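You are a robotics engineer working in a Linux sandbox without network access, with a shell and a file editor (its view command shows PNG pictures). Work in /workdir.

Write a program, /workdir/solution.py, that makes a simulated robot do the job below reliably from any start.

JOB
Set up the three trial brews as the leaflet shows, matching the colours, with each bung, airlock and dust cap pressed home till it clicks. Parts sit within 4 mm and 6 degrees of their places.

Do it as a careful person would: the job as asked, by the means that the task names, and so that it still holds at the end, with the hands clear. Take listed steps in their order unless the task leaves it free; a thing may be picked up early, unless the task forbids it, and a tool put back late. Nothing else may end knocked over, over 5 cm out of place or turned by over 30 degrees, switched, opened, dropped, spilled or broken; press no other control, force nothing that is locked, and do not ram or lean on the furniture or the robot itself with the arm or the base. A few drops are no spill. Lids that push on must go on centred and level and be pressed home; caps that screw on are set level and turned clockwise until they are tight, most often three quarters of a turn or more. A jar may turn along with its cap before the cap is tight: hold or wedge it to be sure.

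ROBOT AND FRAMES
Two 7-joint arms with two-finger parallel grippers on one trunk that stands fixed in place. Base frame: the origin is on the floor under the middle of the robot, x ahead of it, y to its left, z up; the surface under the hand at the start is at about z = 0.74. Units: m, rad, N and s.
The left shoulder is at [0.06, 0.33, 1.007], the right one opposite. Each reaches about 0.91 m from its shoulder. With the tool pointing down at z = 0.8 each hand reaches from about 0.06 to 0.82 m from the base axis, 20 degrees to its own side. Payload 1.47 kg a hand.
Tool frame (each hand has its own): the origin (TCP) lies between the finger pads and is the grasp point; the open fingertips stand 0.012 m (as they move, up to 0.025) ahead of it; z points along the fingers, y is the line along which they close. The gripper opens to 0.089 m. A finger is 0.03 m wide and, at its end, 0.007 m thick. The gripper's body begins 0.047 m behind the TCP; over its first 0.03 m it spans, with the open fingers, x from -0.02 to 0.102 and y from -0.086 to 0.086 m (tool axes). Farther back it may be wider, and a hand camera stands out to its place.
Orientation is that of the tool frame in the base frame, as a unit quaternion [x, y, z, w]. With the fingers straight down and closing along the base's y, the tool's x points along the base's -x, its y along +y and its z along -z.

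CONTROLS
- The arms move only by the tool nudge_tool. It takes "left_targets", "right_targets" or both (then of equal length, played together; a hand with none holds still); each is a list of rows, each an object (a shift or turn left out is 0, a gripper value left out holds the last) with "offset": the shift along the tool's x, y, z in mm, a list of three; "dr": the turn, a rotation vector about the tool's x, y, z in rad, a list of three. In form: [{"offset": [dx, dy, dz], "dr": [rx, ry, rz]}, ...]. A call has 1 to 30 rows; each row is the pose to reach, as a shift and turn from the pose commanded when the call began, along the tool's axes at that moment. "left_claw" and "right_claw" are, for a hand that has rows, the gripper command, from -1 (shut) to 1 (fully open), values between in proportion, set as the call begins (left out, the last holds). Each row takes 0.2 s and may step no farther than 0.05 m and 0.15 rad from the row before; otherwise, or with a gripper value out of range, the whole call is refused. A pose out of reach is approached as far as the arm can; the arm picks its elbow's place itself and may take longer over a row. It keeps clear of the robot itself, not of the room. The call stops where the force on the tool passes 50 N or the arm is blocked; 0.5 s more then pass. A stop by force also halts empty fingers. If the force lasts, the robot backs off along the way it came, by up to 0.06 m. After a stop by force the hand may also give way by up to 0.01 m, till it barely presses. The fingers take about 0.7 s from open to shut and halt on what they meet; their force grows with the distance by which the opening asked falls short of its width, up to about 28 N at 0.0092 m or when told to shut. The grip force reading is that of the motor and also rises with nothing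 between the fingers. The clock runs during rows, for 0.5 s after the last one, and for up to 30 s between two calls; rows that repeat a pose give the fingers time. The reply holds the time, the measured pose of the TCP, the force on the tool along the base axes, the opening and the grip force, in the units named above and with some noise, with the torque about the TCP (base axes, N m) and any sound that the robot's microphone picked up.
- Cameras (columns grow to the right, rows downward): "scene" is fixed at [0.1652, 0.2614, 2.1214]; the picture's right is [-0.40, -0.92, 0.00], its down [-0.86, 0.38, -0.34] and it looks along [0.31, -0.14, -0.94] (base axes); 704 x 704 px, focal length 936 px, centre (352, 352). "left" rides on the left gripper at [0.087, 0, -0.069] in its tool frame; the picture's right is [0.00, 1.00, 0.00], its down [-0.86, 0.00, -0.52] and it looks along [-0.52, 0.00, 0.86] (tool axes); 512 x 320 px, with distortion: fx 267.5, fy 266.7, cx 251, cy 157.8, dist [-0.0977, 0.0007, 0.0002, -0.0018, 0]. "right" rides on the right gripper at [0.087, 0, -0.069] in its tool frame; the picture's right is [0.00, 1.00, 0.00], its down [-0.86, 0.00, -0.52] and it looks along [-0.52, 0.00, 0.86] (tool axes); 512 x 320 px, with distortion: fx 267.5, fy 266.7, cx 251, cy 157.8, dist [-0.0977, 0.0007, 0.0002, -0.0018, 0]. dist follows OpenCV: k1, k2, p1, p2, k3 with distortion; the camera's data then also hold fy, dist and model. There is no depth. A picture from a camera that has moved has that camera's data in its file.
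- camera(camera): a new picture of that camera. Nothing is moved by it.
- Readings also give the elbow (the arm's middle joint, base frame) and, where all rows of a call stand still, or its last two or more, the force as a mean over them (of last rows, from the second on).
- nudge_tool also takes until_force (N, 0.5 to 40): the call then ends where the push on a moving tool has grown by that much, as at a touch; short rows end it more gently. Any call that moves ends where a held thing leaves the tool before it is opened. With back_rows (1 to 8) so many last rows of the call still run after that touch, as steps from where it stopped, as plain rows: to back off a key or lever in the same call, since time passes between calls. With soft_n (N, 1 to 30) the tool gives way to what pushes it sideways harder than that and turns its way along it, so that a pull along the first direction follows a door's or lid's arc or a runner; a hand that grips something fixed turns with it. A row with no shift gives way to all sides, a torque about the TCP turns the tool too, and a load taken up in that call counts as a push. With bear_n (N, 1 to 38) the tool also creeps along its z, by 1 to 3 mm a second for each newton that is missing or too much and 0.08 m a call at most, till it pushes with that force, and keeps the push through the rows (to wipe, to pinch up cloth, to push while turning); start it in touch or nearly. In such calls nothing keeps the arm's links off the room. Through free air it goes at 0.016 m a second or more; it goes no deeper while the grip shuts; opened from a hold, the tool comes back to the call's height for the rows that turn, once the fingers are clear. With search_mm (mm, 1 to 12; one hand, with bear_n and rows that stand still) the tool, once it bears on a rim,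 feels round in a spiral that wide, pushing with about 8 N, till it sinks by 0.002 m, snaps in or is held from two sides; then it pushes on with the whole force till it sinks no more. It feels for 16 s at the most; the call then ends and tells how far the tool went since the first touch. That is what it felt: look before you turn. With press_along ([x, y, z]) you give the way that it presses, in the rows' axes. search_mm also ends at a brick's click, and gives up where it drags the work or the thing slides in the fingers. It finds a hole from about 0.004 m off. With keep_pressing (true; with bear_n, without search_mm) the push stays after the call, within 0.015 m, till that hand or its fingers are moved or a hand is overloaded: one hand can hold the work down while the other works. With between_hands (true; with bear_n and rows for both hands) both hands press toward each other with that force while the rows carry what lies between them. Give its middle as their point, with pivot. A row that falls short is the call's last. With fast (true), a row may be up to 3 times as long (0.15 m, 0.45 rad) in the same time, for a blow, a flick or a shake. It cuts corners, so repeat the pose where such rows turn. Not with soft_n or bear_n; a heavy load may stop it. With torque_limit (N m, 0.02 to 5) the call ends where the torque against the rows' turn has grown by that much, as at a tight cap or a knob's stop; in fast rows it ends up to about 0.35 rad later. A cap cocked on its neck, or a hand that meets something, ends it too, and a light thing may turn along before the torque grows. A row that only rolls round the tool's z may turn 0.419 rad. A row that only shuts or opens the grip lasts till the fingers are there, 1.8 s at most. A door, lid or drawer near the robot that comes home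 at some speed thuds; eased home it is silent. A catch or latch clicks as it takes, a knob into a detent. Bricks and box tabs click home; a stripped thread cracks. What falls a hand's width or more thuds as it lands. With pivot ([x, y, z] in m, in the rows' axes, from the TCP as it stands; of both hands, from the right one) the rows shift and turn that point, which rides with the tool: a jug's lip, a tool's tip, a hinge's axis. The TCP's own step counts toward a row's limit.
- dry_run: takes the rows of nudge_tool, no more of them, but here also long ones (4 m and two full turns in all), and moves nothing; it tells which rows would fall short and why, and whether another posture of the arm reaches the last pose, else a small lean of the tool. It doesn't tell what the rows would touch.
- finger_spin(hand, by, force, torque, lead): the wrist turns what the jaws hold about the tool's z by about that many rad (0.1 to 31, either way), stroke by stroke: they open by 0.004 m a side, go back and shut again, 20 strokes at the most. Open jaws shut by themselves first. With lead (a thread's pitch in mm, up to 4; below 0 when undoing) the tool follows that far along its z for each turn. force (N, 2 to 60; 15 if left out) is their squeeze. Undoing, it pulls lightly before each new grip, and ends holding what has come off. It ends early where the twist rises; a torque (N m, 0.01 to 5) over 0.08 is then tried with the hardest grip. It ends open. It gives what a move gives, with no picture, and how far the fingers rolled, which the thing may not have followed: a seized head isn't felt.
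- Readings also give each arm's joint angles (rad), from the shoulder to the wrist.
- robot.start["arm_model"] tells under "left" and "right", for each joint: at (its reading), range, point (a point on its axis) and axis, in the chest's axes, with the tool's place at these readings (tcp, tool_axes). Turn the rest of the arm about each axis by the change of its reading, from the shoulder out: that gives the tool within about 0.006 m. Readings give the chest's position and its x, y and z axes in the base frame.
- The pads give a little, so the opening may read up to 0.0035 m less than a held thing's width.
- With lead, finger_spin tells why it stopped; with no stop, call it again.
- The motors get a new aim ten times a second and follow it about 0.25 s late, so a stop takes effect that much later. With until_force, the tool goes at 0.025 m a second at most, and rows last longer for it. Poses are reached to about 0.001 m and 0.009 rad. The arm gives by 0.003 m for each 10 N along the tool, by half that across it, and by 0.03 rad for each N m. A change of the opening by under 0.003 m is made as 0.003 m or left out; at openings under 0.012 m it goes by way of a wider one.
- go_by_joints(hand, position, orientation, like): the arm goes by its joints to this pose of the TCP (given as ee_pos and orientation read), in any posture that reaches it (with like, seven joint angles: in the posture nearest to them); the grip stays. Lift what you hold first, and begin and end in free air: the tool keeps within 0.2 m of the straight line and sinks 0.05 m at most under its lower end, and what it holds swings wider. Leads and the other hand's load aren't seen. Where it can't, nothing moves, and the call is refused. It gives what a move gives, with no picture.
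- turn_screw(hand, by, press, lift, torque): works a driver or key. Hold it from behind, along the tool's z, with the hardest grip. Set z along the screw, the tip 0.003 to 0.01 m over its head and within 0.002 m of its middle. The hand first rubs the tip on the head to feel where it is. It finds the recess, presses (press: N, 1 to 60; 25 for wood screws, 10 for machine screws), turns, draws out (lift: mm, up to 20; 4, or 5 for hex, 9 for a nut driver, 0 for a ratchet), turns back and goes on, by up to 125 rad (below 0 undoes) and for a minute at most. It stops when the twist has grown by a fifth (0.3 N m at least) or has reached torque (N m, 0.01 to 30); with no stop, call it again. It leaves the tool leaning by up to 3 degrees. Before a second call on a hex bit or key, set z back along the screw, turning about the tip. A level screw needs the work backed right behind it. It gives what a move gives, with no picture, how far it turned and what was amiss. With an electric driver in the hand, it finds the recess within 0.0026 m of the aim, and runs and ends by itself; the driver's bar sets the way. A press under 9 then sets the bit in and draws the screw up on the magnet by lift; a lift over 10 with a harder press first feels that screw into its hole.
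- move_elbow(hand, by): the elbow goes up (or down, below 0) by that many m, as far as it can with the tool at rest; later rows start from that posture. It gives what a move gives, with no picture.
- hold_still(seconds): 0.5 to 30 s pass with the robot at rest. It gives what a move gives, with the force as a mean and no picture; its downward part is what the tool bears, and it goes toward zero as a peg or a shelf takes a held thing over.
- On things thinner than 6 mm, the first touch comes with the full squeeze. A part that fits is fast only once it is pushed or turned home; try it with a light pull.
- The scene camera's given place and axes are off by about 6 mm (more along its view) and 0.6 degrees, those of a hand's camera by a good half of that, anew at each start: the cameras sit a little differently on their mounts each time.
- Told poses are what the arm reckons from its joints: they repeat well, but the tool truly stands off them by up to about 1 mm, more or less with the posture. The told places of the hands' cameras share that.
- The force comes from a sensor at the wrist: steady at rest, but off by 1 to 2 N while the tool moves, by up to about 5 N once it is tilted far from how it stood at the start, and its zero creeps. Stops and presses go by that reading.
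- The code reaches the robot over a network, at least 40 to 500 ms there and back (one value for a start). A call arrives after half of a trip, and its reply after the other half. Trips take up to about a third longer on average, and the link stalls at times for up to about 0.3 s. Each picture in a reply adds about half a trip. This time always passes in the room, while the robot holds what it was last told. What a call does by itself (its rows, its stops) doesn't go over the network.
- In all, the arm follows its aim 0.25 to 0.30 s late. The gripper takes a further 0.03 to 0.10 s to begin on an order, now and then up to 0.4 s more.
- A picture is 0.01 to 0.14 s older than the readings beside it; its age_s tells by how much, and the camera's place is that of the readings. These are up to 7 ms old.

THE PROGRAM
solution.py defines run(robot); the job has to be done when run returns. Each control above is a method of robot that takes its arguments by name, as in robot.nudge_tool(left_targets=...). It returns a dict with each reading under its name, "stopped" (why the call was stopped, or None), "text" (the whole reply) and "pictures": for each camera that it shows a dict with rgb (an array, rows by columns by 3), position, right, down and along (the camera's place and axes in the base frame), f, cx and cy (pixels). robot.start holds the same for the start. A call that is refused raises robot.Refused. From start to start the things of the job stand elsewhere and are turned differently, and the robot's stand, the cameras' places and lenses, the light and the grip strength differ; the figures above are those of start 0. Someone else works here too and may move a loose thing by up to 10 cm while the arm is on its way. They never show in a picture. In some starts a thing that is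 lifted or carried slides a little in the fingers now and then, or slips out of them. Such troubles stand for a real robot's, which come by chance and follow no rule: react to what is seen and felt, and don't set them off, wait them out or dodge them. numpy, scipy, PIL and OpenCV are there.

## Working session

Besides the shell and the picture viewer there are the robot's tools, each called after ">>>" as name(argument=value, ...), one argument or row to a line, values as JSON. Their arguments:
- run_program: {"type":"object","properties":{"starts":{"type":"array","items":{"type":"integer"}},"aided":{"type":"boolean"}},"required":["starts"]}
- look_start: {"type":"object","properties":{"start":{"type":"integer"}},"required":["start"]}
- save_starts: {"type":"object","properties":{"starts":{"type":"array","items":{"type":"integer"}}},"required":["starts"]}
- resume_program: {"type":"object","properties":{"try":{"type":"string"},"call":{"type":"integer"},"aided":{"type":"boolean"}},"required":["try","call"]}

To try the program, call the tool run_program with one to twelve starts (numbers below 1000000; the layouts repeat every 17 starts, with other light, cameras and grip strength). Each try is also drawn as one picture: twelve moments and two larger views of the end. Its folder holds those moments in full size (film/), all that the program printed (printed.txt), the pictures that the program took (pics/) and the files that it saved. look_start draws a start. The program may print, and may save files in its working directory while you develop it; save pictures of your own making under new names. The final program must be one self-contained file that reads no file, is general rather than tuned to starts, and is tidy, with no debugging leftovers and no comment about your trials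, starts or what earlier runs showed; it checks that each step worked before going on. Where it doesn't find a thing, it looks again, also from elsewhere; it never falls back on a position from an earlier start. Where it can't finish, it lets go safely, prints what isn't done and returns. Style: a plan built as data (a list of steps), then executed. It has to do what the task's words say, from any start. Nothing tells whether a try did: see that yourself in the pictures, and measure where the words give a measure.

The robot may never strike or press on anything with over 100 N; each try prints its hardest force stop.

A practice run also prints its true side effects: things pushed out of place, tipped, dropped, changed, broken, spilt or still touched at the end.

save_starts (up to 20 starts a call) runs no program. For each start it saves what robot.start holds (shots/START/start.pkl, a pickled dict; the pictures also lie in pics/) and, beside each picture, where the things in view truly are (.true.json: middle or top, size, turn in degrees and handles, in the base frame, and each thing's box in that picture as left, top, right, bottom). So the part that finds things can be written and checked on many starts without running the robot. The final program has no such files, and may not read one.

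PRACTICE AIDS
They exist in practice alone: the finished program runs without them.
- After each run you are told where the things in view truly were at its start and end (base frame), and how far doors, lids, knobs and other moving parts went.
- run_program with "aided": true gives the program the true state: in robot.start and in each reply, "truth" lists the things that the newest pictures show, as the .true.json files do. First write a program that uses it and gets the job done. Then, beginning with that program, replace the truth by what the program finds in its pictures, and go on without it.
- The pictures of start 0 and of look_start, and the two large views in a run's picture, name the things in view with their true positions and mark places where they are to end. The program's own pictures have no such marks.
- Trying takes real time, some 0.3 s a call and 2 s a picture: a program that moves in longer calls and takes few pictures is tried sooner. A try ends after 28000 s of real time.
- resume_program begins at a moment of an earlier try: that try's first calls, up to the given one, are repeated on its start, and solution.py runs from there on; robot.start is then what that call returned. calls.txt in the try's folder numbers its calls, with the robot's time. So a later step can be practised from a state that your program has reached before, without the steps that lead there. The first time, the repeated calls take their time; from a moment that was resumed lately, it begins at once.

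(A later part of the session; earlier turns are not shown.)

```bash
cd /workdir && cat src/d_view.py src/e_fit.py
```

```text
# ----------------------------------------------------------------------------------------------
# Hand cameras
# ----------------------------------------------------------------------------------------------
RAY_NOISE = 0.0011                                                  # rad, of a feature in a picture


class Camera:
    """The lens of a hand camera, and how far it truly sits from its told place."""

    def __init__(self, picture, tool):
        self.focal = np.array([picture["f"], picture.get("fy", picture["f"])])
        self.middle = np.array([picture["cx"], picture["cy"]])
        self.dist = np.array(picture.get("dist", np.zeros(5)), float)
        self.shape = picture["rgb"].shape[:2]
        self.on_tool = np.linalg.inv(tool) @ self.told(picture)
        self.error = np.zeros(6)
        self.table_colour = np.array([125.0, 133.0, 100.0])
        self.sights = self.sight(np.indices(self.shape)[::-1].reshape(2, -1).T).reshape(*self.shape, 3)

    @staticmethod
    def told(picture):
        axes = np.array([picture["right"], picture["down"], picture["along"]]).T
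        return pose(Rotation.from_matrix(axes).as_matrix(), picture["position"])

    def correction(self):
        return pose(turn(self.error[3:]), self.error[:3])

    def sight(self, pixels):
        """The directions of pixels, in the camera's frame."""
        matrix = np.array([[self.focal[0], 0, self.middle[0]], [0, self.focal[1], self.middle[1]], [0, 0, 1]])
        flat = cv2.undistortPointsIter(np.array(pixels, float).reshape(-1, 1, 2), matrix, self.dist, None, None,
                                       (cv2.TERM_CRITERIA_COUNT, 20, 0))[:, 0]
        return unit(np.c_[flat, np.ones(len(flat))])

    def pixels(self, points):
        """The pixels of points in the camera's frame; far off the picture where they are out of view."""
        depth = np.maximum(points[..., 2], 1e-6)
        x, y = points[..., 0] / depth, points[..., 1] / depth
        r2 = np.minimum(x * x + y * y, 2.2)
        k1, k2, p1, p2, k3 = self.dist
        radial = 1 + r2 * (k1 + r2 * (k2 + r2 * k3))
        x, y = np.clip(x, -3, 3), np.clip(y, -3, 3)
        bent = np.stack([x * radial + 2 * p1 * x * y + p2 * (r2 + 2 * x * x),
                         y * radial + p1 * (r2 + 2 * y * y) + 2 * p2 * x * y], -1)
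        return bent * self.focal + self.middle


def sample(image, pixels):
    """Interpolated values of a picture; zero outside it."""
    flat = pixels.reshape(-1, 2).astype(np.float32)
    rows = np.vstack([flat, np.zeros((-len(flat) % 1024, 2), np.float32)]).reshape(-1, 1024, 2)
    if not len(flat):
        return np.zeros(pixels.shape[:-1] + image.shape[2:], np.float32)
    values = cv2.remap(image, rows, None, cv2.INTER_LINEAR).reshape(-1, *image.shape[2:])
    return values[:len(flat)].reshape(pixels.shape[:-1] + image.shape[2:])


def fingertip(gap):
    """How far the fingertips stand ahead of the TCP at an opening."""
    return np.sqrt(0.055 ** 2 - (gap / 2 - 0.009) ** 2) - 0.0299


def finger_boxes(gap):
    """Both fingers as boxes (low corner, high corner) in the tool frame: ends, shanks and links."""
    tip, face = fingertip(gap), gap / 2
    one = [((-0.016, face, tip - 0.016), (0.016, face + 0.007, tip)),
           ((-0.016, face, tip - 0.042), (0.016, face + 0.012, tip - 0.016)),
           ((-0.015, face, tip - 0.060), (0.015, face + 0.026, tip - 0.042)),
           ((-0.009, face + 0.015, tip - 0.085), (0.009, face + 0.043, tip - 0.056))]
    return one + [((a[0], -b[1], a[2]), (b[0], -a[1], b[2])) for a, b in one]


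class View:
    """One picture of a hand camera."""

    def __init__(self, camera, picture, tool, gap):
        self.camera, self.gap, self.raw = camera, gap, picture["rgb"]
        self.told = Camera.told(picture)
        self.on_tool = np.linalg.inv(tool) @ self.told
        self.settle()

    def settle(self):
        """Takes up the camera's correction, and marks what the fingers leave open to view."""
        self.frame, self.tool = self.told @ self.camera.correction(), self.told @ np.linalg.inv(self.camera.on_tool)
        self.eye = self.frame[:3, 3]
        hidden = np.zeros(self.camera.shape, np.uint8)
        for low, high in finger_boxes(self.gap):
            if high[2] > -0.04:
                corners = grid(*zip(np.maximum(low, [-1, -1, -0.05]), high))
                outline = cv2.convexHull(self.project(apply(self.tool, corners)).round().astype(np.int32))
                cv2.fillConvexPoly(hidden, outline, 1)
        self.open = 1 - cv2.dilate(hidden, np.ones((7, 7), np.uint8)).astype(np.float32)

    def paint(self):
        """Makes maps of the colours that matter and of the edges, with the light's cast and brightness taken out."""
        rgb = cv2.GaussianBlur(self.raw.astype(np.float32), (0, 0), 0.6)
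        rgb *= np.array([0.9, 1.0, 0.72], np.float32) / self.camera.table_colour.astype(np.float32)
        light = rgb.sum(2)
        r, g, b = np.moveaxis((rgb + 0.02) / (light[..., None] + 0.06), 2, 0)
        lit = ramp(light, 0.3, 0.55)
        maps = {"red": ramp(r - 2 * g + b, 0.07, 0.21) * lit,
                "yellow": ramp(g - b, 0.16, 0.27) * ramp(r - g, -0.04, 0.04) * lit,
                "blue": ramp(b - r, -0.06, 0.16) * ramp(light, 0.2, 0.4),
                "glass": ramp(g - r, 0.045, 0.085) * ramp(b - g, 0.0, -0.03),
                "green": ramp(r - 2 * g + b, -0.09, -0.12) * ramp(r - g, 0.01, -0.01) * lit,
                "white": ramp(r - 2 * g + b, -0.115, -0.085) * ramp(np.abs(r - g - 0.01), 0.05, 0.035)
                * ramp(light, 1.2, 1.8)}
        brown = ramp(r - g, 0.04, 0.09) * ramp(g - b, 0.02, 0.05) * (1 - maps["red"]) * (1 - maps["yellow"])
        maps["wood"] = brown * ramp(light, 1.5, 2.0) * ramp(g - b, 0.08, 0.11)
        maps["dark wood"] = brown - maps["wood"]
        plum = np.maximum(ramp(g - b - 0.55 * (r - g), 0.025, 0.0), 0.6 * ramp(g - b, 0.12, 0.09) * ramp(light, 1.4, 1.1))
        maps["red liquid"] = ramp(r - g, 0.17, 0.29) * ramp(light, 0.7, 1.0) * ramp(g - b, 0.01, 0.04)
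        maps["yellow liquid"] = maps["yellow"]
        maps["blue liquid"] = np.maximum(maps["blue"], plum * ramp(r - g, 0.0, 0.04) * ramp(light, 1.7, 1.3) * lit)
        self.maps = {name: (255 * values).astype(np.uint8) for name, values in maps.items()}
        down, right = np.gradient(np.log(cv2.GaussianBlur(rgb, (0, 0), 0.5) + 0.15), axis=(0, 1))
        tensor = np.stack([(right * right).sum(2), (right * down).sum(2), (down * down).sum(2)], -1)
        strength = np.sqrt(tensor[..., 0] + tensor[..., 2])[..., None] + 1e-6
        self.edges = (10000 * tensor / (strength * (strength + 0.08))).astype(np.int16)     # xx, xy, yy

    def map(self, name):
        return self.maps[name] / np.float32(255)

    def project(self, points):
        return self.camera.pixels((points - self.eye) @ self.frame[:3, :3])

    def rays(self, pixels):
        return self.camera.sight(pixels) @ self.frame[:3, :3].T


def matched_rays(views):
    """Features seen in two views, as (first view, second view, directions in each)."""
    sift, matcher, found = cv2.SIFT_create(900, contrastThreshold=0.012), cv2.BFMatcher(), []
    for view in views:
        grey = cv2.cvtColor(view.raw, cv2.COLOR_RGB2GRAY)
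        grey = cv2.convertScaleAbs(cv2.GaussianBlur(grey, (0, 0), 0.5), alpha=120 / max(np.median(grey), 20))
        clear = cv2.erode(view.open.astype(np.uint8), np.ones((21, 21), np.uint8))
        keys, described = sift.detectAndCompute(grey, clear)
        pixels = np.array([key.pt for key in keys]).reshape(-1, 2) - 0.25
        found.append((pixels, described))
    pairs = []
    for i, j in itertools.combinations(range(len(views)), 2):
        if min(len(found[i][0]), len(found[j][0])) < 2 or norm(views[i].eye - views[j].eye) < 0.03:
            continue
        good = [(a.queryIdx, a.trainIdx) for a, b in matcher.knnMatch(found[i][1], found[j][1], k=2)
                if a.distance < 0.78 * b.distance]
        if not good:
            continue
        one, two = (views[k].camera.sight(found[k][0][index]) for k, index in zip((i, j), np.array(good).T))
        points, miss = meeting(views[i].frame, one, views[j].frame, two)
        near = (np.abs(miss) < 0.04) & (points[:, 2] > 0.6) & (points[:, 2] < 1.05) & (norm(points[:, :2]) < 1.3)
        if near.sum() >= 4:
            pairs.append((i, j, one[near], two[near]))
    return pairs


def meeting(frame_one, one, frame_two, two):
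    """Where pairs of rays meet, and by what angle they miss each other."""
    one, two = one @ frame_one[:3, :3].T, two @ frame_two[:3, :3].T
    base = frame_two[:3, 3] - frame_one[:3, 3]
    across = np.cross(one, two)
    reach = np.sum(np.cross(base, two) * across, 1) / np.maximum(np.sum(across * across, 1), 1e-9)
    miss = across @ base / np.sqrt(norm(np.cross(base, one)) ** 2 + norm(np.cross(base, two)) ** 2)
    return frame_one[:3, 3] + one * reach[:, None], miss


def calibrate(views):
    """Finds how the cameras truly sit on their mounts, and how they show the table's colour."""
    pairs, cameras = matched_rays(views), list({id(view.camera): view.camera for view in views}.values())
    owner = [cameras.index(view.camera) for view in views]
    doubt = np.r_[np.tile([0.004] * 3 + [0.006] * 3, len(cameras)), np.tile([0.0004] * 3 + [0.0008] * 3, len(views))]
    spread = np.kron(np.c_[np.eye(len(cameras))[owner], np.eye(len(views))], np.eye(6))
    errors, probes = np.zeros(len(doubt)), np.vstack([np.zeros(6), 1e-6 * np.eye(6)])
    for scale in (20, 8, 4, 2, 1.5, 1.5):
        frames = [view.told @ pose(turn(error[3:] + probes[:, 3:]), error[:3] + probes[:, :3])
                  for view, error in zip(views, (spread @ errors).reshape(-1, 6))]
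        normal, pull = np.zeros((len(spread), len(spread))), np.zeros(len(spread))
        for i, j, one, two in pairs:
            _, miss = meeting(frames[i][0], one, frames[j][0], two)
            slopes = np.array([meeting(frame, one, frames[j][0], two)[1] for frame in frames[i][1:]]
                              + [meeting(frames[i][0], one, frame, two)[1] for frame in frames[j][1:]])
            slopes, miss = (slopes - miss) / 1e-6 / RAY_NOISE, miss / RAY_NOISE
            weight = 1 / (1 + (miss / scale) ** 2) ** 2
            own = np.r_[6 * i:6 * i + 6, 6 * j:6 * j + 6]
            normal[np.ix_(own, own)] += (slopes * weight) @ slopes.T
            pull[own] += slopes @ (weight * miss)
        errors -= np.linalg.solve(spread.T @ normal @ spread + np.diag(doubt ** -2.0),
                                  spread.T @ pull + errors / doubt ** 2)
    for camera, error in zip(cameras, errors.reshape(-1, 6)):
        camera.error = error
        own = [view for view in views if view.camera is camera]
        mounts = np.array([view.on_tool for view in own])
        camera.on_tool = pose(Rotation.from_matrix(mounts[:, :3, :3]).mean().as_matrix(), mounts[:, :3, 3].mean(0))
        pixels = np.concatenate([view.raw[view.open > 0][::7] for view in own]).astype(float)
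        red, green, blue = pixels.T
        camera.table_colour = np.median(pixels[(green > 0.95 * red) & (green > 1.15 * blue) & (green > 60)], 0)
    for view in views:
        view.settle()
        view.paint()


# ----------------------------------------------------------------------------------------------
# Fitting round parts to pictures. A freedom has a row for each way that a part may be off:
# a likely shift of its middle and of its axis.
# ----------------------------------------------------------------------------------------------
LOOSE = np.diag([0.02, 0.02, 0.02, 0.5, 0.5, 0.5])
UNTURNED, SLIDING = LOOSE[:3], LOOSE[:2]


def displaced(part, freedom, amounts):
    change = amounts @ freedom
    return part.middle + change[..., :3], unit(part.axis + change[..., 3:])


def outline_distance(eyes, rays, feet, axes, cylinders):
    """How far rays pass outside the outline of a round part (below 0: inside), for each of many poses."""
    feet, axes = np.atleast_2d(feet), np.atleast_2d(axes)
    moments = np.cross(eyes, rays)
    cosine = axes @ rays.T
    sine = np.sqrt(np.maximum(1 - cosine ** 2, 1e-8))
    across = np.abs(axes @ moments.T - np.cross(axes, feet) @ rays.T) / sine
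    foot_on_rays = np.cross(rays, moments)
    along = (axes @ foot_on_rays.T - np.sum(axes * feet, 1)[:, None] + cosine * (feet @ rays.T)) / sine
    nearest = np.inf
    for low, high, radius in cylinders:
        beyond = np.abs(along - (low + high) / 2 * sine) - (high - low) / 2 * sine
        thin = np.maximum(radius * np.abs(cosine), 1e-4)
        u, v = np.maximum(beyond, 1e-7) / thin, across / radius
        size = np.sqrt(u * u + v * v)
        rim = size * (size - 1) / np.sqrt((u / thin) ** 2 + (v / radius) ** 2)
        end = np.where(beyond > 0, rim, beyond - thin * np.sqrt(np.maximum(1 - v * v, 0)))
        nearest = np.minimum(nearest, np.maximum(end, across - radius))
    return nearest


def window(view, point, radius):
    """The rows and columns of a view round a point."""
    middle = view.project(point)
    half = 1.25 * radius * view.camera.focal[0] / max((point - view.eye) @ view.frame[:3, 2], 0.04)
    low = np.clip(middle - half, 0, view.camera.shape[::-1]).astype(int)
    high = np.clip(middle + half + 1, 0, view.camera.shape[::-1]).astype(int)
    return slice(low[1], high[1]), slice(low[0], high[0])


def drawn(view, part, cylinders):
    """A window round a part, and the distance of its pixels from the outline of some of its cylinders."""
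    where = window(view, part.middle, part.kind.size + 0.008)
    rays = view.camera.sights[where] @ view.frame[:3, :3].T
    distance = outline_distance(view.eye, rays.reshape(-1, 3), part.foot, part.axis, cylinders)
    return where, distance.reshape(rays.shape[:2])


def likeness(views, part):
    """From 0 to 1: how well a part's colour fills its outline and stops there. Some views may be blocked."""
    scores = []
    for view in views:
        where, distance = drawn(view, part, part.kind.painted)
        seen, colour, inside = view.open[where], view.maps[part.shade][where] / 255, distance < 0
        if np.sum(seen * inside) > 0.4 * inside.sum():
            around = np.sum(seen * colour * ~inside * (distance < 0.005))
            scores.append(np.sum(seen * inside * colour) / (np.sum(seen * inside) + around))
    return np.mean(sorted(scores)[len(scores) // 4:]) if scores else 0.0


def outline_edges(view, part, search):
    """Rays through the colour's edges that lie within some distance of the part's outline."""
    where, distance = drawn(view, part, part.kind.painted)
    if min(distance.shape) < 3:
        return np.zeros((0, 3))
    slope = np.stack(np.gradient(distance)[::-1], -1)
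    steep = np.maximum(norm(slope), 1e-9)
    on = (np.abs(distance) < 0.5 * steep) & (steep < 2 * np.median(steep))
    if not on.any():
        return np.zeros((0, 3))
    normals = unit(slope[on])
    pixels = np.argwhere(on)[:, ::-1] + (where[1].start, where[0].start) - normals * (distance / steep)[on, None]
    span = np.clip(search * view.camera.focal[0] / norm(part.middle - view.eye), 2.0, 16.0)
    steps = np.arange(-round(span) - 3, round(span) + 3.1, 0.5)
    lines = pixels[:, None] + steps[:, None] * normals[:, None]
    colour = sample(view.map(part.shade), lines)
    fall = -ndimage.gaussian_filter1d(colour, 2.0, axis=1, order=1, mode="nearest")
    fall *= ndimage.minimum_filter1d(sample(view.open, lines), 7, axis=1) > 0.9
    rows, peak = np.arange(len(lines)), (fall * np.exp(-0.5 * (steps / span) ** 2))[:, 5:-5].argmax(1) + 5
    found = (colour[rows, peak - 5] - colour[rows, peak + 5] > 0.4) & (fall[rows, peak] > 0.04)
    change = norm(ndimage.gaussian_filter1d(sample(np.sqrt(view.raw, dtype=np.float32), lines), 1.2, axis=1, order=1, mode="nearest"))
    near = peak[:, None] + np.arange(-4, 5)
    weight = (change[rows[:, None], near] * np.sqrt(np.maximum(fall[rows[:, None], near], 0))) ** 3 + 1e-18
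    offset = np.sum(weight * steps[near], 1) / weight.sum(1)
    edges = (pixels + offset[:, None] * normals)[found]
    return view.rays(edges) if len(edges) else np.zeros((0, 3))


def fit_outline(views, part, freedom=LOOSE, search=0.005):
    """Moves a part onto the edges of its colour."""
    amounts, probes = np.zeros(len(freedom)), 1e-3 * np.eye(len(freedom) + 1, len(freedom), -1)
    for reach in (search, search * 0.6, 0.002, 0.001):
        now = Part(part.kind, part.colour, *displaced(part, freedom, amounts))
        edges = [outline_edges(view, now, reach) for view in views]
        if sum(map(len, edges)) < 12:
            break
        rays = np.concatenate(edges)
        eyes = np.concatenate([np.tile(view.eye, (len(found), 1)) for view, found in zip(views, edges)])
        noise = 0.0001 + 0.002 * norm(eyes - now.middle)
        steepest = 2 * (norm(freedom[:, :3]) + part.kind.size * norm(freedom[:, 3:])) / noise[:, None]
        for _ in range(4):
            middles, axes = displaced(part, freedom, amounts + probes)
            miss = outline_distance(eyes, rays, middles - axes * part.kind.height / 2, axes, part.kind.painted) / noise
            slopes = np.clip((miss[1:] - miss[0]).T / 1e-3, -steepest, steepest)
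            weight = 0.1 / (1 + (miss[0] / np.maximum(1.2, 0.5 * reach / noise)) ** 2) ** 2
            amounts = amounts - np.linalg.solve(slopes.T @ (weight[:, None] * slopes) + np.eye(len(freedom)),
                                                slopes.T @ (weight * miss[0]) + amounts)
    return Part(part.kind, part.colour, *displaced(part, freedom, amounts))


def edges_of(view, part):
    """Points on the rims and sides of a part that a view shows, with their pixels and their normals in the picture."""
    eye = apply(np.linalg.inv(part.frame), view.eye)
    spacing, points, ways = 0.012 * norm(view.eye - part.middle), [], []
    for height, radius in part.kind.rims:
        angles = circle(int(7 * radius / spacing) + 4)
        points.append(heading(angles) * radius + UP * height)
        ways.append(heading(angles + np.pi / 2))
    for (low, high, radius), side in itertools.product(part.kind.walls, (-1, 1)):
        angle = np.arctan2(eye[1], eye[0]) + side * np.arccos(min(radius / norm(eye[:2]), 1))
        heights = np.linspace(low, high, int((high - low) * norm(unit(eye)[:2]) / spacing) + 2)[1:-1]
        points.append(heading(angle) * radius + UP * heights[:, None])
        ways.append(np.tile(UP, (len(heights), 1)))
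    points, ways = np.concatenate(points), np.concatenate(ways)
    sights = points[:, None] + unit(eye - points)[:, None] * np.arange(0.002, 0.07, 0.002)[:, None]
    shown = distance_to(part.kind.painted, sights[..., 2], norm(sights[..., :2])).min(1) > -0.0004
    points, ways = apply(part.frame, points[shown]), ways[shown] @ part.frame[:3, :3].T
    pixels = view.project(points)
    normals = unit(view.project(points + 1e-4 * ways) - pixels)[:, ::-1] * (1, -1)
    seen = sample(view.open, pixels) > 0.9
    return points[seen], pixels[seen], normals[seen]


def edge_profiles(views, part, freedom, steps):
    """How edge-like the pictures are at some steps across a part's edges, and how far these move with each freedom."""
    profiles, slopes = [], []
    for view in views:
        points, pixels, normals = edges_of(view, part)
        moves = freedom[:, None, :3] + np.cross(np.cross(part.axis, freedom[:, 3:])[:, None], points - part.middle)
        slopes.append(np.sum((view.project(points + 0.01 * moves) - pixels) * normals, -1) / 0.01)
        lines, (x, y) = pixels[:, None] + steps[:, None] * normals[:, None], normals.T
        across = np.einsum("nsk,kn->ns", sample(view.edges, lines), np.array([x * x, 2 * x * y, y * y]) / 10000)
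        profiles.append(across * sample(view.open, lines))
    return np.concatenate(profiles).astype(np.float32), np.concatenate(slopes, 1).astype(np.float32)


def edge_support(views, part):
    """From 0 to 1: how much better a part's edges lie on edges of any colour than lines a little beside them."""
    profiles, _ = edge_profiles(views, part, SLIDING, np.array([0.0, -5, -3, 3, 5]))
    return np.sum(profiles[:, 0] - profiles[:, 1:].mean(1)) / max(len(profiles), 30)


def fit_edges(views, part, freedom, stickiness=0.006):
    """Moves a part onto edges of any colour; it stays where it is unless that fits clearly worse."""
    random, amounts = np.random.default_rng(0), np.zeros(len(freedom))
    for spreads in ((1.0, 0.3, 0.15), (0.2, 0.1, 0.05), (0.04, 0.02, 0.01, 0.005)):
        now = Part(part.kind, part.colour, *displaced(part, freedom, amounts))
        spacing = 0.5 if spreads[0] == 1 else 0.2
        profiles, slopes = edge_profiles(views, now, freedom, spacing * np.arange(-60, 61))
        profiles[:, (0, -1)] = 0
        best, starts = np.zeros((1, len(freedom))), 121 * np.arange(len(profiles))
        for spread in spreads:
            count = 40 * 3 ** min(len(freedom), 4) if spread == 1 else 300
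            tried = np.vstack([best, best[np.arange(count) % len(best)] + spread * random.normal(size=(count, len(freedom)))
                               * np.linspace(0.3, 1.3, count)[:, None]])
            places = np.clip(np.float32(tried / spacing) @ slopes + np.float32(60.5), 0, 120).astype(np.int32)
            support = profiles.ravel()[places + starts].sum(1) / max(len(profiles), 30)
            best = tried[np.argsort(stickiness * np.log1p(norm((amounts + tried) / 0.2) ** 2) - support)[:10]]
        amounts = amounts + best[0]
    return Part(part.kind, part.colour, *displaced(part, freedom, amounts))


def fit_in_hand(view, held):
    """A part in the jaws as a view shows it, in the tool frame. Unless it has clearly slid, it is only trimmed."""
    part, jaws = held.moved(view.tool), view.tool[:3, 1]
    if part.kind == BUNG:
        squash = np.eye(3) + (min(view.gap / 0.0305, 1) - 1) * np.outer(jaws, jaws)
        view = copy.copy(view)
        view.eye = part.middle + np.linalg.solve(squash, view.eye - part.middle)
        view.frame = pose(squash @ view.frame[:3, :3], view.eye)
    sight, lever = unit(part.middle - view.eye), part.middle - apply(view.tool, 0.012 * UP)
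    ways = np.array([np.r_[np.cross(jaws, sight), 0, 0, 0], np.r_[jaws, 0, 0, 0],
                     np.r_[np.cross(jaws, lever), np.cross(jaws, part.axis)], np.r_[sight, 0, 0, 0]])
    trimmed = fit_edges([view], part, ways[:3] * np.array([[0.0015], [0.0005], [0.02]]))
    slid = fit_edges([view], part, ways * np.array([[0.006], [0.0005], [0.15], [0.005]]), 0.003)
    best = slid if edge_support([view], slid) > edge_support([view], trimmed) + 0.08 else trimmed
    return best.moved(np.linalg.inv(view.tool))
```

```bash
cd /workdir && cat src/f_find.py src/g_parts.py
```

```text
# ----------------------------------------------------------------------------------------------
# Finding things on the table
# ----------------------------------------------------------------------------------------------
CELL = 0.005
FLOOR_PLAN = np.stack(np.meshgrid(np.arange(0.15, 1.2, CELL), np.arange(-0.95, 0.85, CELL), [0.0], indexing="ij"), -1)[:, :, 0]
LEAFLET_SHEET = pose(turn((0, -np.radians(60), 0)), (0.081, 0, 0.132))     # from the middle of its foot


def seen_at(views, name, points):
    """For each view and point: the value of a map there, and whether the point is in sight."""
    pixels = [view.project(points) for view in views]
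    return (np.array([sample(view.map(name), at) for view, at in zip(views, pixels)]),
            np.array([sample(view.open, at) for view, at in zip(views, pixels)]) > 0.9)


def showing(views, point, most=6):
    """The nearest views that have a point in sight."""
    found = [view for view in views if sample(view.open, view.project(point)[None])[0] > 0.9]
    return sorted(found, key=lambda view: norm(view.eye - point))[:most]


def votes(views, name, points, least=1):
    """How well the views agree that a map's colour is at some points; at least so many have to see them."""
    values, seen = seen_at(views, name, points)
    return np.sum(values * seen, 0) / np.maximum(seen.sum(0), least)


def peaks(values, width, count, least):
    """The indices of the highest local peaks."""
    found = np.argwhere((values == ndimage.maximum_filter(values, width)) & (values > least))
    return [tuple(index) for index in sorted(found, key=lambda index: -values[tuple(index)])[:count]]


def border(length, width):
    """Points along the edge of a rectangle."""
    steps = np.linspace(-0.5, 0.5, 16)
    return np.vstack([grid(steps, (-0.5, 0.5), [0]), grid((-0.5, 0.5), steps, [0])]) * (length, width, 0)


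def find_sheet(views, name, size, face, spots):
    """The (x, y, yaw) of a rectangle of some colour, near the best of some spots, and how clearly it shows."""
    def contrast(tried, band):
        inside, outside = (votes(views, name, apply(level(tried) @ face, border(*(np.array(size) + 2 * by))), 2)
                           for by in (-band, band))
        return inside.mean(1) - outside.mean(1)

    spot, step = spots[contrast(spots, 0.02).argmax()], 0.016
    while step > 0.0004:
        near = spot + step * grid((0, -1, 1), (0, -1, 1), (0, -7, 7))
        best = contrast(near, max(step, 0.003)).argmax()
        spot, step = near[best], step if best else step / 2
    return spot, contrast(spot[None], 0.008)[0]


def find_flat(views, name, sizes, height, within, count):
    """Flat rectangles of some colour, the clearest first, each as (spot, size, clearness)."""
    shown = ndimage.gaussian_filter(votes(views, name, FLOOR_PLAN + height * UP, 2) * within, 0.05 / CELL)
    found = []
    for index in peaks(shown, int(0.15 / CELL), count, 0.15):
        spots = FLOOR_PLAN[index] + grid((-0.02, 0, 0.02), (-0.02, 0, 0.02), circle(24)[:12])
        tried = [(*find_sheet(views, name, size, pose(position=height * UP), spots), size) for size in sizes]
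        found.append(max(tried, key=lambda sheet: sheet[1]))
    return [(spot, size, score) for spot, score, size in sorted(found, key=lambda sheet: -sheet[1])]


def find_table(views):
    """The cells of the floor plan that the table covers."""
    green = ndimage.binary_opening(votes(views, "green", FLOOR_PLAN + TABLE * UP, 2) > 0.7, np.ones((7, 7)))
    labels, _ = ndimage.label(green)
    if not labels.any():
        raise Trouble("the table is not in sight")
    cells = FLOOR_PLAN[labels == np.bincount(labels[green]).argmax()]
    low, high = np.percentile(cells, [0.3, 99.7], axis=0)
    return np.all((FLOOR_PLAN >= low) & (FLOOR_PLAN <= high), -1)


def find_leaflet(views):
    spots = grid(np.arange(0.55, 1.05, 0.02), np.arange(-0.6, 0.5, 0.03), [0])
    spot, score = find_sheet(views, "white", (0.305, 0.42), shifted(LEAFLET_SHEET, TABLE * UP), spots)
    sheet = level(spot, TABLE) @ LEAFLET_SHEET
    return [Box.between((-0.156, -0.212, -0.2), (0.156, 0.212, 0), sheet)] if score > 0.15 else []


def find_boards(views, table):
    """The boards, and the rack: its dark side shows along one edge of one of them."""
    boards, racks = [], []
    for spot, size, score in find_flat(views, "wood", ((0.22, 0.22), (0.22, 0.2), (0.2, 0.22)), BOARD_TOP, table, 2):
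        if score < 0.3:
            continue
        boards.append(Box.between((-size[0] / 2, -size[1] / 2, 0), (size[0] / 2, size[1] / 2, 0.01), level(spot, TABLE)))
        for frame in level(spot + circle(4)[:, None] * UP, TABLE) if size[0] == size[1] else ():
            side, top = (votes(views, "wood", apply(frame, grid(np.linspace(-0.09, 0.09, 19), [y], [z]))).mean()
                         for y, z in ((0.055, 0.016), (0.075, 0.032)))
            racks.append((top - side, Box.between((-0.1, 0.055, 0), (0.1, 0.095, 0.032), frame)))
    return boards + [rack for _, rack in sorted(racks, key=lambda rack: -rack[0])[:1]]


def find_cloth(views, table, known):
    """Boxes round whatever else covers much of the table, such as a cloth."""
    cells = FLOOR_PLAN + 0.76 * UP
    covered = table & (votes(views, "green", cells) < 0.2) & (clearance(known, cells[:, :, None]) > 0.03)
    labels, _ = ndimage.label(covered)
    found = []
    for label in np.unique(labels[ndimage.binary_erosion(covered, np.ones((17, 17)))]):
        middle, size, angle = cv2.minAreaRect(np.float32(cells[labels == label][:, :2]))
        found.append(Box(level((*middle, np.radians(angle)), TABLE), np.r_[np.array(size) / 2, 0.06]))
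    return found


def align_holder(views, holder):
    """The holder moved onto its dots, and how many of them were seen."""
    normal, pull, count = np.diag([1e-3, 1e-3, 1e-4]), np.zeros(3), 0
    for colour in holder.colours:
        expected = holder.dot(colour)
        near = [view for view in showing(views, expected.middle) if likeness([view], expected) > 0.15]
        dot = fit_outline(near, expected, SLIDING)
        if likeness(near, dot) > 0.55:
            arm = expected.middle - holder.frame[:3, 3]
            slopes = np.array([[1, 0, -arm[1]], [0, 1, arm[0]]])
            normal, pull = normal + slopes.T @ slopes, pull + slopes.T @ (dot.middle - expected.middle)[:2]
            count += 1
    change = level(np.linalg.solve(normal, pull))
    frame = pose(change[:3, :3] @ holder.frame[:3, :3], holder.frame[:3, 3] + change[:3, 3])
    return Holder(frame, holder.colours), count


def find_holder(views, table):
    """The holder, with the colours of its wells as its dots show them; None if it isn't seen."""
    tried, shifts, swings = [], np.arange(-0.016, 0.017, 0.004), np.arange(-0.08, 0.09, 0.04)
    for spot, _, clearness in find_flat(views, "dark wood", ((0.28, 0.1),), HOLDER_TOP, table, 3):
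        frames = level(spot + grid(shifts, shifts, np.r_[swings, swings + np.pi]), HOLDER_TOP)
        dots = apply(frames, WELLS + DOT_OFFSET)[:, :, None] + 0.005 * heading(circle(4))
        shown = {colour: votes(views, colour, dots, 2).mean(2) for colour in COLOURS}
        for colours in itertools.permutations(COLOURS):
            scores = clearness + sum(shown[colour][:, i] for i, colour in enumerate(colours))
            tried.append((scores.max(), Holder(frames[scores.argmax()], colours)))
    if not tried:
        return None
    holder, dots = align_holder(views, max(tried, key=lambda holder: holder[0])[1])
    return holder if dots >= 2 else None


# ----------------------------------------------------------------------------------------------
# Finding the parts
# ----------------------------------------------------------------------------------------------
FLOOR = (TABLE + BOARD_TOP) / 2
CREDIBLE = 0.7                                                      # the least credibility of a part


def sightings(views, shade, cells, taken, count):
    """Points above some cells of the floor plan at which the views agree on a colour."""
    big = shade.endswith("liquid")
    points = cells[:, :, None] + np.array((0.77, 0.785, 0.8) if big else (0.752, 0.762, 0.775, 0.79, 0.805))[:, None] * UP
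    agreed = votes(views, shade, points, min(len(views), 3) - 0.5) ** 2
    agreed *= clearance(taken, points[..., None, :], enough=0.01) > 0.005
    agreed = ndimage.gaussian_filter(agreed, np.array((1, 1, 0)) * (0.015 if big else 0.005) / CELL)
    found = []
    for index in peaks(agreed, (5, 5, 5), 3 * count, 0.08):
        around = tuple(slice(max(i - 2, 0), i + 3) for i in index)
        point = np.average(points[around].reshape(-1, 3), 0, agreed[around].ravel() ** 4)
        if len(found) < count and all(norm(point - other) > (0.05 if big else 0.018) for other in found):
            found.append(point)
    return found


@lru_cache
def resting(kind):
    """The ways a part can rest on a floor: its axes, its middles and points in its coloured bulk."""
    axes = [UP, -UP]
    for lean in np.radians((12, 25, 45, 60, 70, 80, 90, 112, 135)):
        axes += list(heading(circle(max(6, round(24 * np.sin(lean))))) * np.sin(lean) + UP * np.cos(lean))
    parts = [Part(kind, "", np.zeros(3), axis) for axis in axes if axis[2] > -0.01 or kind != CAP]
    parts = [replace(part, middle=-part.lowest * UP) for part in parts]
    cloud = np.random.default_rng(0).uniform((-1, -1, 0), 1, (2000, 3)) * (kind.radius, kind.radius, kind.height)
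    cloud = cloud[distance_to(kind.painted, cloud[:, 2], norm(cloud[:, :2])) < 0][:60]
    return (np.array([part.axis for part in parts]), np.array([part.middle for part in parts]),
            np.array([apply(part.frame, cloud) for part in parts]))


def guesses(views, kind, colour, point, fixtures, count=4):
    """The likeliest poses of a part that rests on a floor and whose colour shows at a point."""
    shade, (axes, middles, bulk) = Part(kind, colour, point, UP).shade, resting(kind)
    base, step = np.r_[point[:2], FLOOR], kind.radius / 6
    reach = round(0.7 * kind.size / step)
    shifts = grid(np.arange(-reach, reach + 1), np.arange(-reach, reach + 1), [0])
    cells = np.round(bulk / step).astype(int)
    low, high = cells.min((0, 1)) - shifts[-1], cells.max((0, 1)) + shifts[-1]
    agreed = votes(views, shade, base + step * grid(*map(np.arange, low, high + 1)), 2) ** 2
    size = high - low + 1
    strides = np.array([size[1] * size[2], size[2], 1])
    filled = np.array([agreed[(shifts @ strides)[:, None] + own].mean(1) for own in (cells - low) @ strides])
    weights = np.exp(40 * (filled - filled.max(1, keepdims=True)))
    middles = base + middles + step * weights @ shifts / weights.sum(1, keepdims=True)
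    scores = np.zeros(len(axes))
    for view in views:
        where = window(view, point, 1.5 * kind.size)
        stride = max(1, round((where[1].stop - where[1].start) / 36))
        where = tuple(slice(span.start, span.stop, stride) for span in where)
        seen = view.open[where] > 0
        rays = view.camera.sights[where][seen] @ view.frame[:3, :3].T
        inside = ramp(outline_distance(view.eye, rays, middles - axes * kind.height / 2, axes, kind.painted), 0.002, -0.002)
        scores += inside @ (view.maps[shade][where][seen] / 255 - 0.3) * (stride * norm(point - view.eye)) ** 2
    chosen, free = [], clearance(fixtures, bulk + (middles - resting(kind)[1])[:, None], enough=0.01) > -0.008
    for index in np.argsort(-scores):
        if len(chosen) < count and free[index] and all(axes[index] @ axes[other] < 0.8 for other in chosen):
            chosen.append(index)
    return [Part(kind, colour, middles[i], axes[i]) for i in chosen]


def neck_shown(views, bottle):
    """How clearly the glass of a bottle's neck shows where it should be."""
    points = apply(bottle.frame, grid((-0.007, 0.007), (-0.007, 0.007), (0.112, 0.12, 0.128)))
    return votes(views, "glass", points).mean()


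def credibility(views, part):
    """How well the pictures bear out a part's pose."""
    return likeness(views, part) + 2 * edge_support(views, part) + (0.2 * neck_shown(views, part) if part.kind == BOTTLE else 0)


def settled(views, part):
    """A part fitted to the pictures from a rough pose; straight, if that fits nearly as well."""
    if part.kind == BOTTLE:
        part = fit_edges(views, part, 0.4 * LOOSE)
    else:
        part = fit_edges(views, fit_outline(views, part), np.diag([0.002] * 3 + [0.05 + 0.25 * (part.kind == CAP)] * 3))
    if min(part.lean, np.pi - part.lean) < np.radians(12):
        straight = fit_edges(views, replace(part, axis=UP * np.sign(part.axis[2])), 0.1 * UNTURNED)
        if credibility(views, straight) > credibility(views, part) - 0.05:
            sag = min((TABLE - straight.lowest, BOARD_TOP - straight.lowest), key=abs)
            return replace(straight, middle=straight.middle + sag * (abs(sag) < 0.004) * UP)
    return part


def overlap(one, other):
    middles, _ = one.balls()
    return other.distance(middles).min() < 0


def alike(one, other, within=0.008):
    return norm(one.middle - other.middle) < within and one.axis @ other.axis > 0.85


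def candidates(views, kind, colour, points, fixtures):
    """Fits of a part at some points, each with its score."""
    tried, found = [], []
    for point in points:
        near = showing(views, point)
        rough = [(likeness(near, guess), guess) for guess in guesses(near, kind, colour, point, fixtures)] if len(near) > 1 else []
        for score, guess in rough:
            if score > max(0.2, 0.6 * max(score for score, _ in rough)) and not any(alike(guess, other) for other in tried):
                part = settled(near, guess)
                tried += [guess, part]
                sunk = 0.003 - clearance(fixtures, part.balls()[0][None], enough=0.01)[0]
                found.append((credibility(near, part) - 30 * max(abs(part.lowest - FLOOR) - 0.008, sunk, 0), part))
    return sorted(found, key=lambda fit: -fit[0])[:8]


def find_parts(views, kinds, colour, points, fixtures):
    """The parts of one colour that best explain some points."""
    options = [[fit for fit in candidates(views, kind, colour, points, fixtures) if fit[0] > CREDIBLE] + [(0.0, None)]
               for kind in kinds]

    def worth(choice):
        parts = [part for _, part in choice if part]
        apart = not any(overlap(one, other) for one, other in itertools.permutations(parts, 2))
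        return sum((score - 0.5) ** 2 for score, part in choice if part) if apart else -1
    return [part for _, part in max(itertools.product(*options), key=worth) if part]
```

```bash
cd /workdir && cut -c1-200 runs/016_start2/log.txt | head -90
```

```text
   0     0 survey 
  40    56 = survey missing [] cam [[1.7, 1.0, -14.2, 1.5, -1.3, -8.9], [-1.2, 3.9, -4.3, 2.4, 8.8, -3.2]]
  40    56 place blue bottle
  50    98  = prepare blue bottle at [0.568, 0.486, 0.769] lean 90.2 az 90 | ERR [-0.7, 0.9, -0.3] tilt 90 cred 1.35  0.2 l fam(0.04, 75, 1) c0.6(h0.3) lean15 az-90 op74
  58   109  = take gap 0.0572 in hand [6.1, -0.0, 4.8] [ 0.966 -0.    -0.26 ]
  58   109  = replan l fam() c0.5(h0.0) lean75 az60 op74
  62   114  = look_past blue bottle at [0.42, 0.049, 0.895] lean 0.1 az -152 | ERR [-1.4, -0.9, 0.4] tilt 1 in hand [5.5, -0.1, 4.2] [ 0.964 -0.    -0.265] gap 0.0572
  62   114  TROUBLE in travel : there is no clear way for the arm
  65   117  = look_past blue bottle at [0.285, -0.104, 0.885] lean 0.3 az 172 | ERR [-2.1, 0.5, 0.5] tilt 1 in hand [5.5, -0.1, 4.2] [ 0.964 -0.    -0.265] gap 0.0572
  69   124  = probe 25.1 off [0.1, 0.8] F [0.5, 0.8, -3.8]
  71   127 place yellow bottle
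  84   143  = prepare yellow bottle at [0.825, 0.212, 0.768] lean 88.9 az 8 | ERR [-0.4, 1.0, -0.9] tilt 90 cred 1.49 DETOUR 0.9 l fam(0.04, 120, 1) c1.5(h1.3) lean31 az8 op74
  94   156  = take gap 0.0572 in hand [0.3, -0.0, 15.0] [0.866 0.    0.499]
  94   156  set_aside 
  94   156   = replan l fam() c0.4(h0.0) lean30 az-120 op74
 110   181  = prepare yellow bottle at [0.398, -0.236, 0.77] lean 89.6 az -120 | ERR [0.5, -0.5, 0.9] tilt 90 cred 1.47  0.8 r fam(0.04, 60, -1) c1.3(h0.5) lean30 az60 op74
 121   196  = take gap 0.0572 in hand [-8.3, -0.0, 6.2] [-0.866  0.    -0.5  ]
 121   196  = replan r fam() c0.7(h0.0) lean60 az120 op74
 121   196  REFUSED go_by_joints it found no way there; nothing moved
 121   196  TROUBLE in travel : a move was refused (it found no way there; nothing moved)
 121   196  REFUSED go_by_joints it found no way there; nothing moved
 121   196  TROUBLE in travel : a move was refused (it found no way there; nothing moved)
 121   196  REFUSED go_by_joints it found no way there; nothing moved
 121   196  TROUBLE in travel : a move was refused (it found no way there; nothing moved)
 121   196  REFUSED go_by_joints it found no way there; nothing moved
 121   196  TROUBLE in travel : a move was refused (it found no way there; nothing moved)
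 121   196  REFUSED go_by_joints it found no way there; nothing moved
 121   196  TROUBLE in travel : a move was refused (it found no way there; nothing moved)
 121   196  REFUSED go_by_joints it found no way there; nothing moved
 121   196  TROUBLE in travel : a move was refused (it found no way there; nothing moved)
 121   196  REFUSED go_by_joints it found no way there; nothing moved
 121   196  TROUBLE in travel : a move was refused (it found no way there; nothing moved)
 121   196  REFUSED go_by_joints it found no way there; nothing moved
 121   196  TROUBLE in travel : a move was refused (it found no way there; nothing moved)
 121   196  REFUSED go_by_joints it found no way there; nothing moved
 121   196  TROUBLE in travel : a move was refused (it found no way there; nothing moved)
 121   196  REFUSED go_by_joints it found no way there; nothing moved
 121   196  TROUBLE in travel : a move was refused (it found no way there; nothing moved)
 121   196  REFUSED go_by_joints it found no way there; nothing moved
 121   196  TROUBLE in travel : a move was refused (it found no way there; nothing moved)
 121   196  REFUSED go_by_joints it found no way there; nothing moved
 121   196  TROUBLE in travel : a move was refused (it found no way there; nothing moved)
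 121   196  REFUSED go_by_joints it found no way there; nothing moved
 121   196  TROUBLE in travel : a move was refused (it found no way there; nothing moved)
 121   196  REFUSED go_by_joints it found no way there; nothing moved
 121   196  TROUBLE in travel : a move was refused (it found no way there; nothing moved)
 121   196  REFUSED go_by_joints it found no way there; nothing moved
 121   196  TROUBLE in travel : a move was refused (it found no way there; nothing moved)
 121   196  REFUSED go_by_joints it found no way there; nothing moved
 121   196  TROUBLE in travel : a move was refused (it found no way there; nothing moved)
 121   196  TROUBLE in insert : there is no way to look at the yellow dot
 121   196 recover 
 121   196  set_aside 
 121   196   = replan r fam() c0.5(h0.0) lean30 az90 op74
 121   196   REFUSED go_by_joints it found no way there; nothing moved
 121   196   TROUBLE in travel : a move was refused (it found no way there; nothing moved)
 121   196  set_aside 
 121   196   = replan r fam() c0.5(h0.0) lean30 az90 op74
 121   196   REFUSED go_by_joints it found no way there; nothing moved
 121   196   TROUBLE in travel : a move was refused (it found no way there; nothing moved)
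 121   196  set_aside 
 121   196   = replan r fam() c0.5(h0.0) lean30 az90 op74
 121   196   REFUSED go_by_joints it found no way there; nothing moved
 121   196   TROUBLE in travel : a move was refused (it found no way there; nothing moved)
 121   196 place red bottle
 121   196  REFUSED go_by_joints it found no way there; nothing moved
 121   196  TROUBLE in travel : a move was refused (it found no way there; nothing moved)
 121   196  REFUSED go_by_joints it found no way there; nothing moved
 121   196  TROUBLE in travel : a move was refused (it found no way there; nothing moved)
 121   196  REFUSED go_by_joints it found no way there; nothing moved
 121   196  TROUBLE in travel : a move was refused (it found no way there; nothing moved)
 121   196  REFUSED go_by_joints it found no way there; nothing moved
 121   196  TROUBLE in travel : a move was refused (it found no way there; nothing moved)
 121   196  REFUSED go_by_joints it found no way there; nothing moved
 121   196  TROUBLE in travel : a move was refused (it found no way there; nothing moved)
 121   196  REFUSED go_by_joints it found no way there; nothing moved
 121   196  TROUBLE in travel : a move was refused (it found no way there; nothing moved)
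 121   196  REFUSED go_by_joints it found no way there; nothing moved
 121   196  TROUBLE in travel : a move was refused (it found no way there; nothing moved)
 121   196  REFUSED go_by_joints it found no way there; nothing moved
 121   196  TROUBLE in travel : a move was refused (it found no way there; nothing moved)
 121   196  REFUSED go_by_joints it found no way there; nothing moved
 121   196  TROUBLE in travel : a move was refused (it found no way there; nothing moved)
 121   196  REFUSED go_by_joints it found no way there; nothing moved
 121   196  TROUBLE in travel : a move was refused (it found no way there; nothing moved)
 121   196  REFUSED go_by_joints it found no way there; nothing moved
 121   196  TROUBLE in travel : a move was refused (it found no way there; nothing moved)
 121   196  REFUSED go_by_joints it found no way there; nothing moved
 121   196  TROUBLE in travel : a move was refused (it found no way there; nothing moved)
 121   196  REFUSED go_by_joints it found no way there; nothing moved
```

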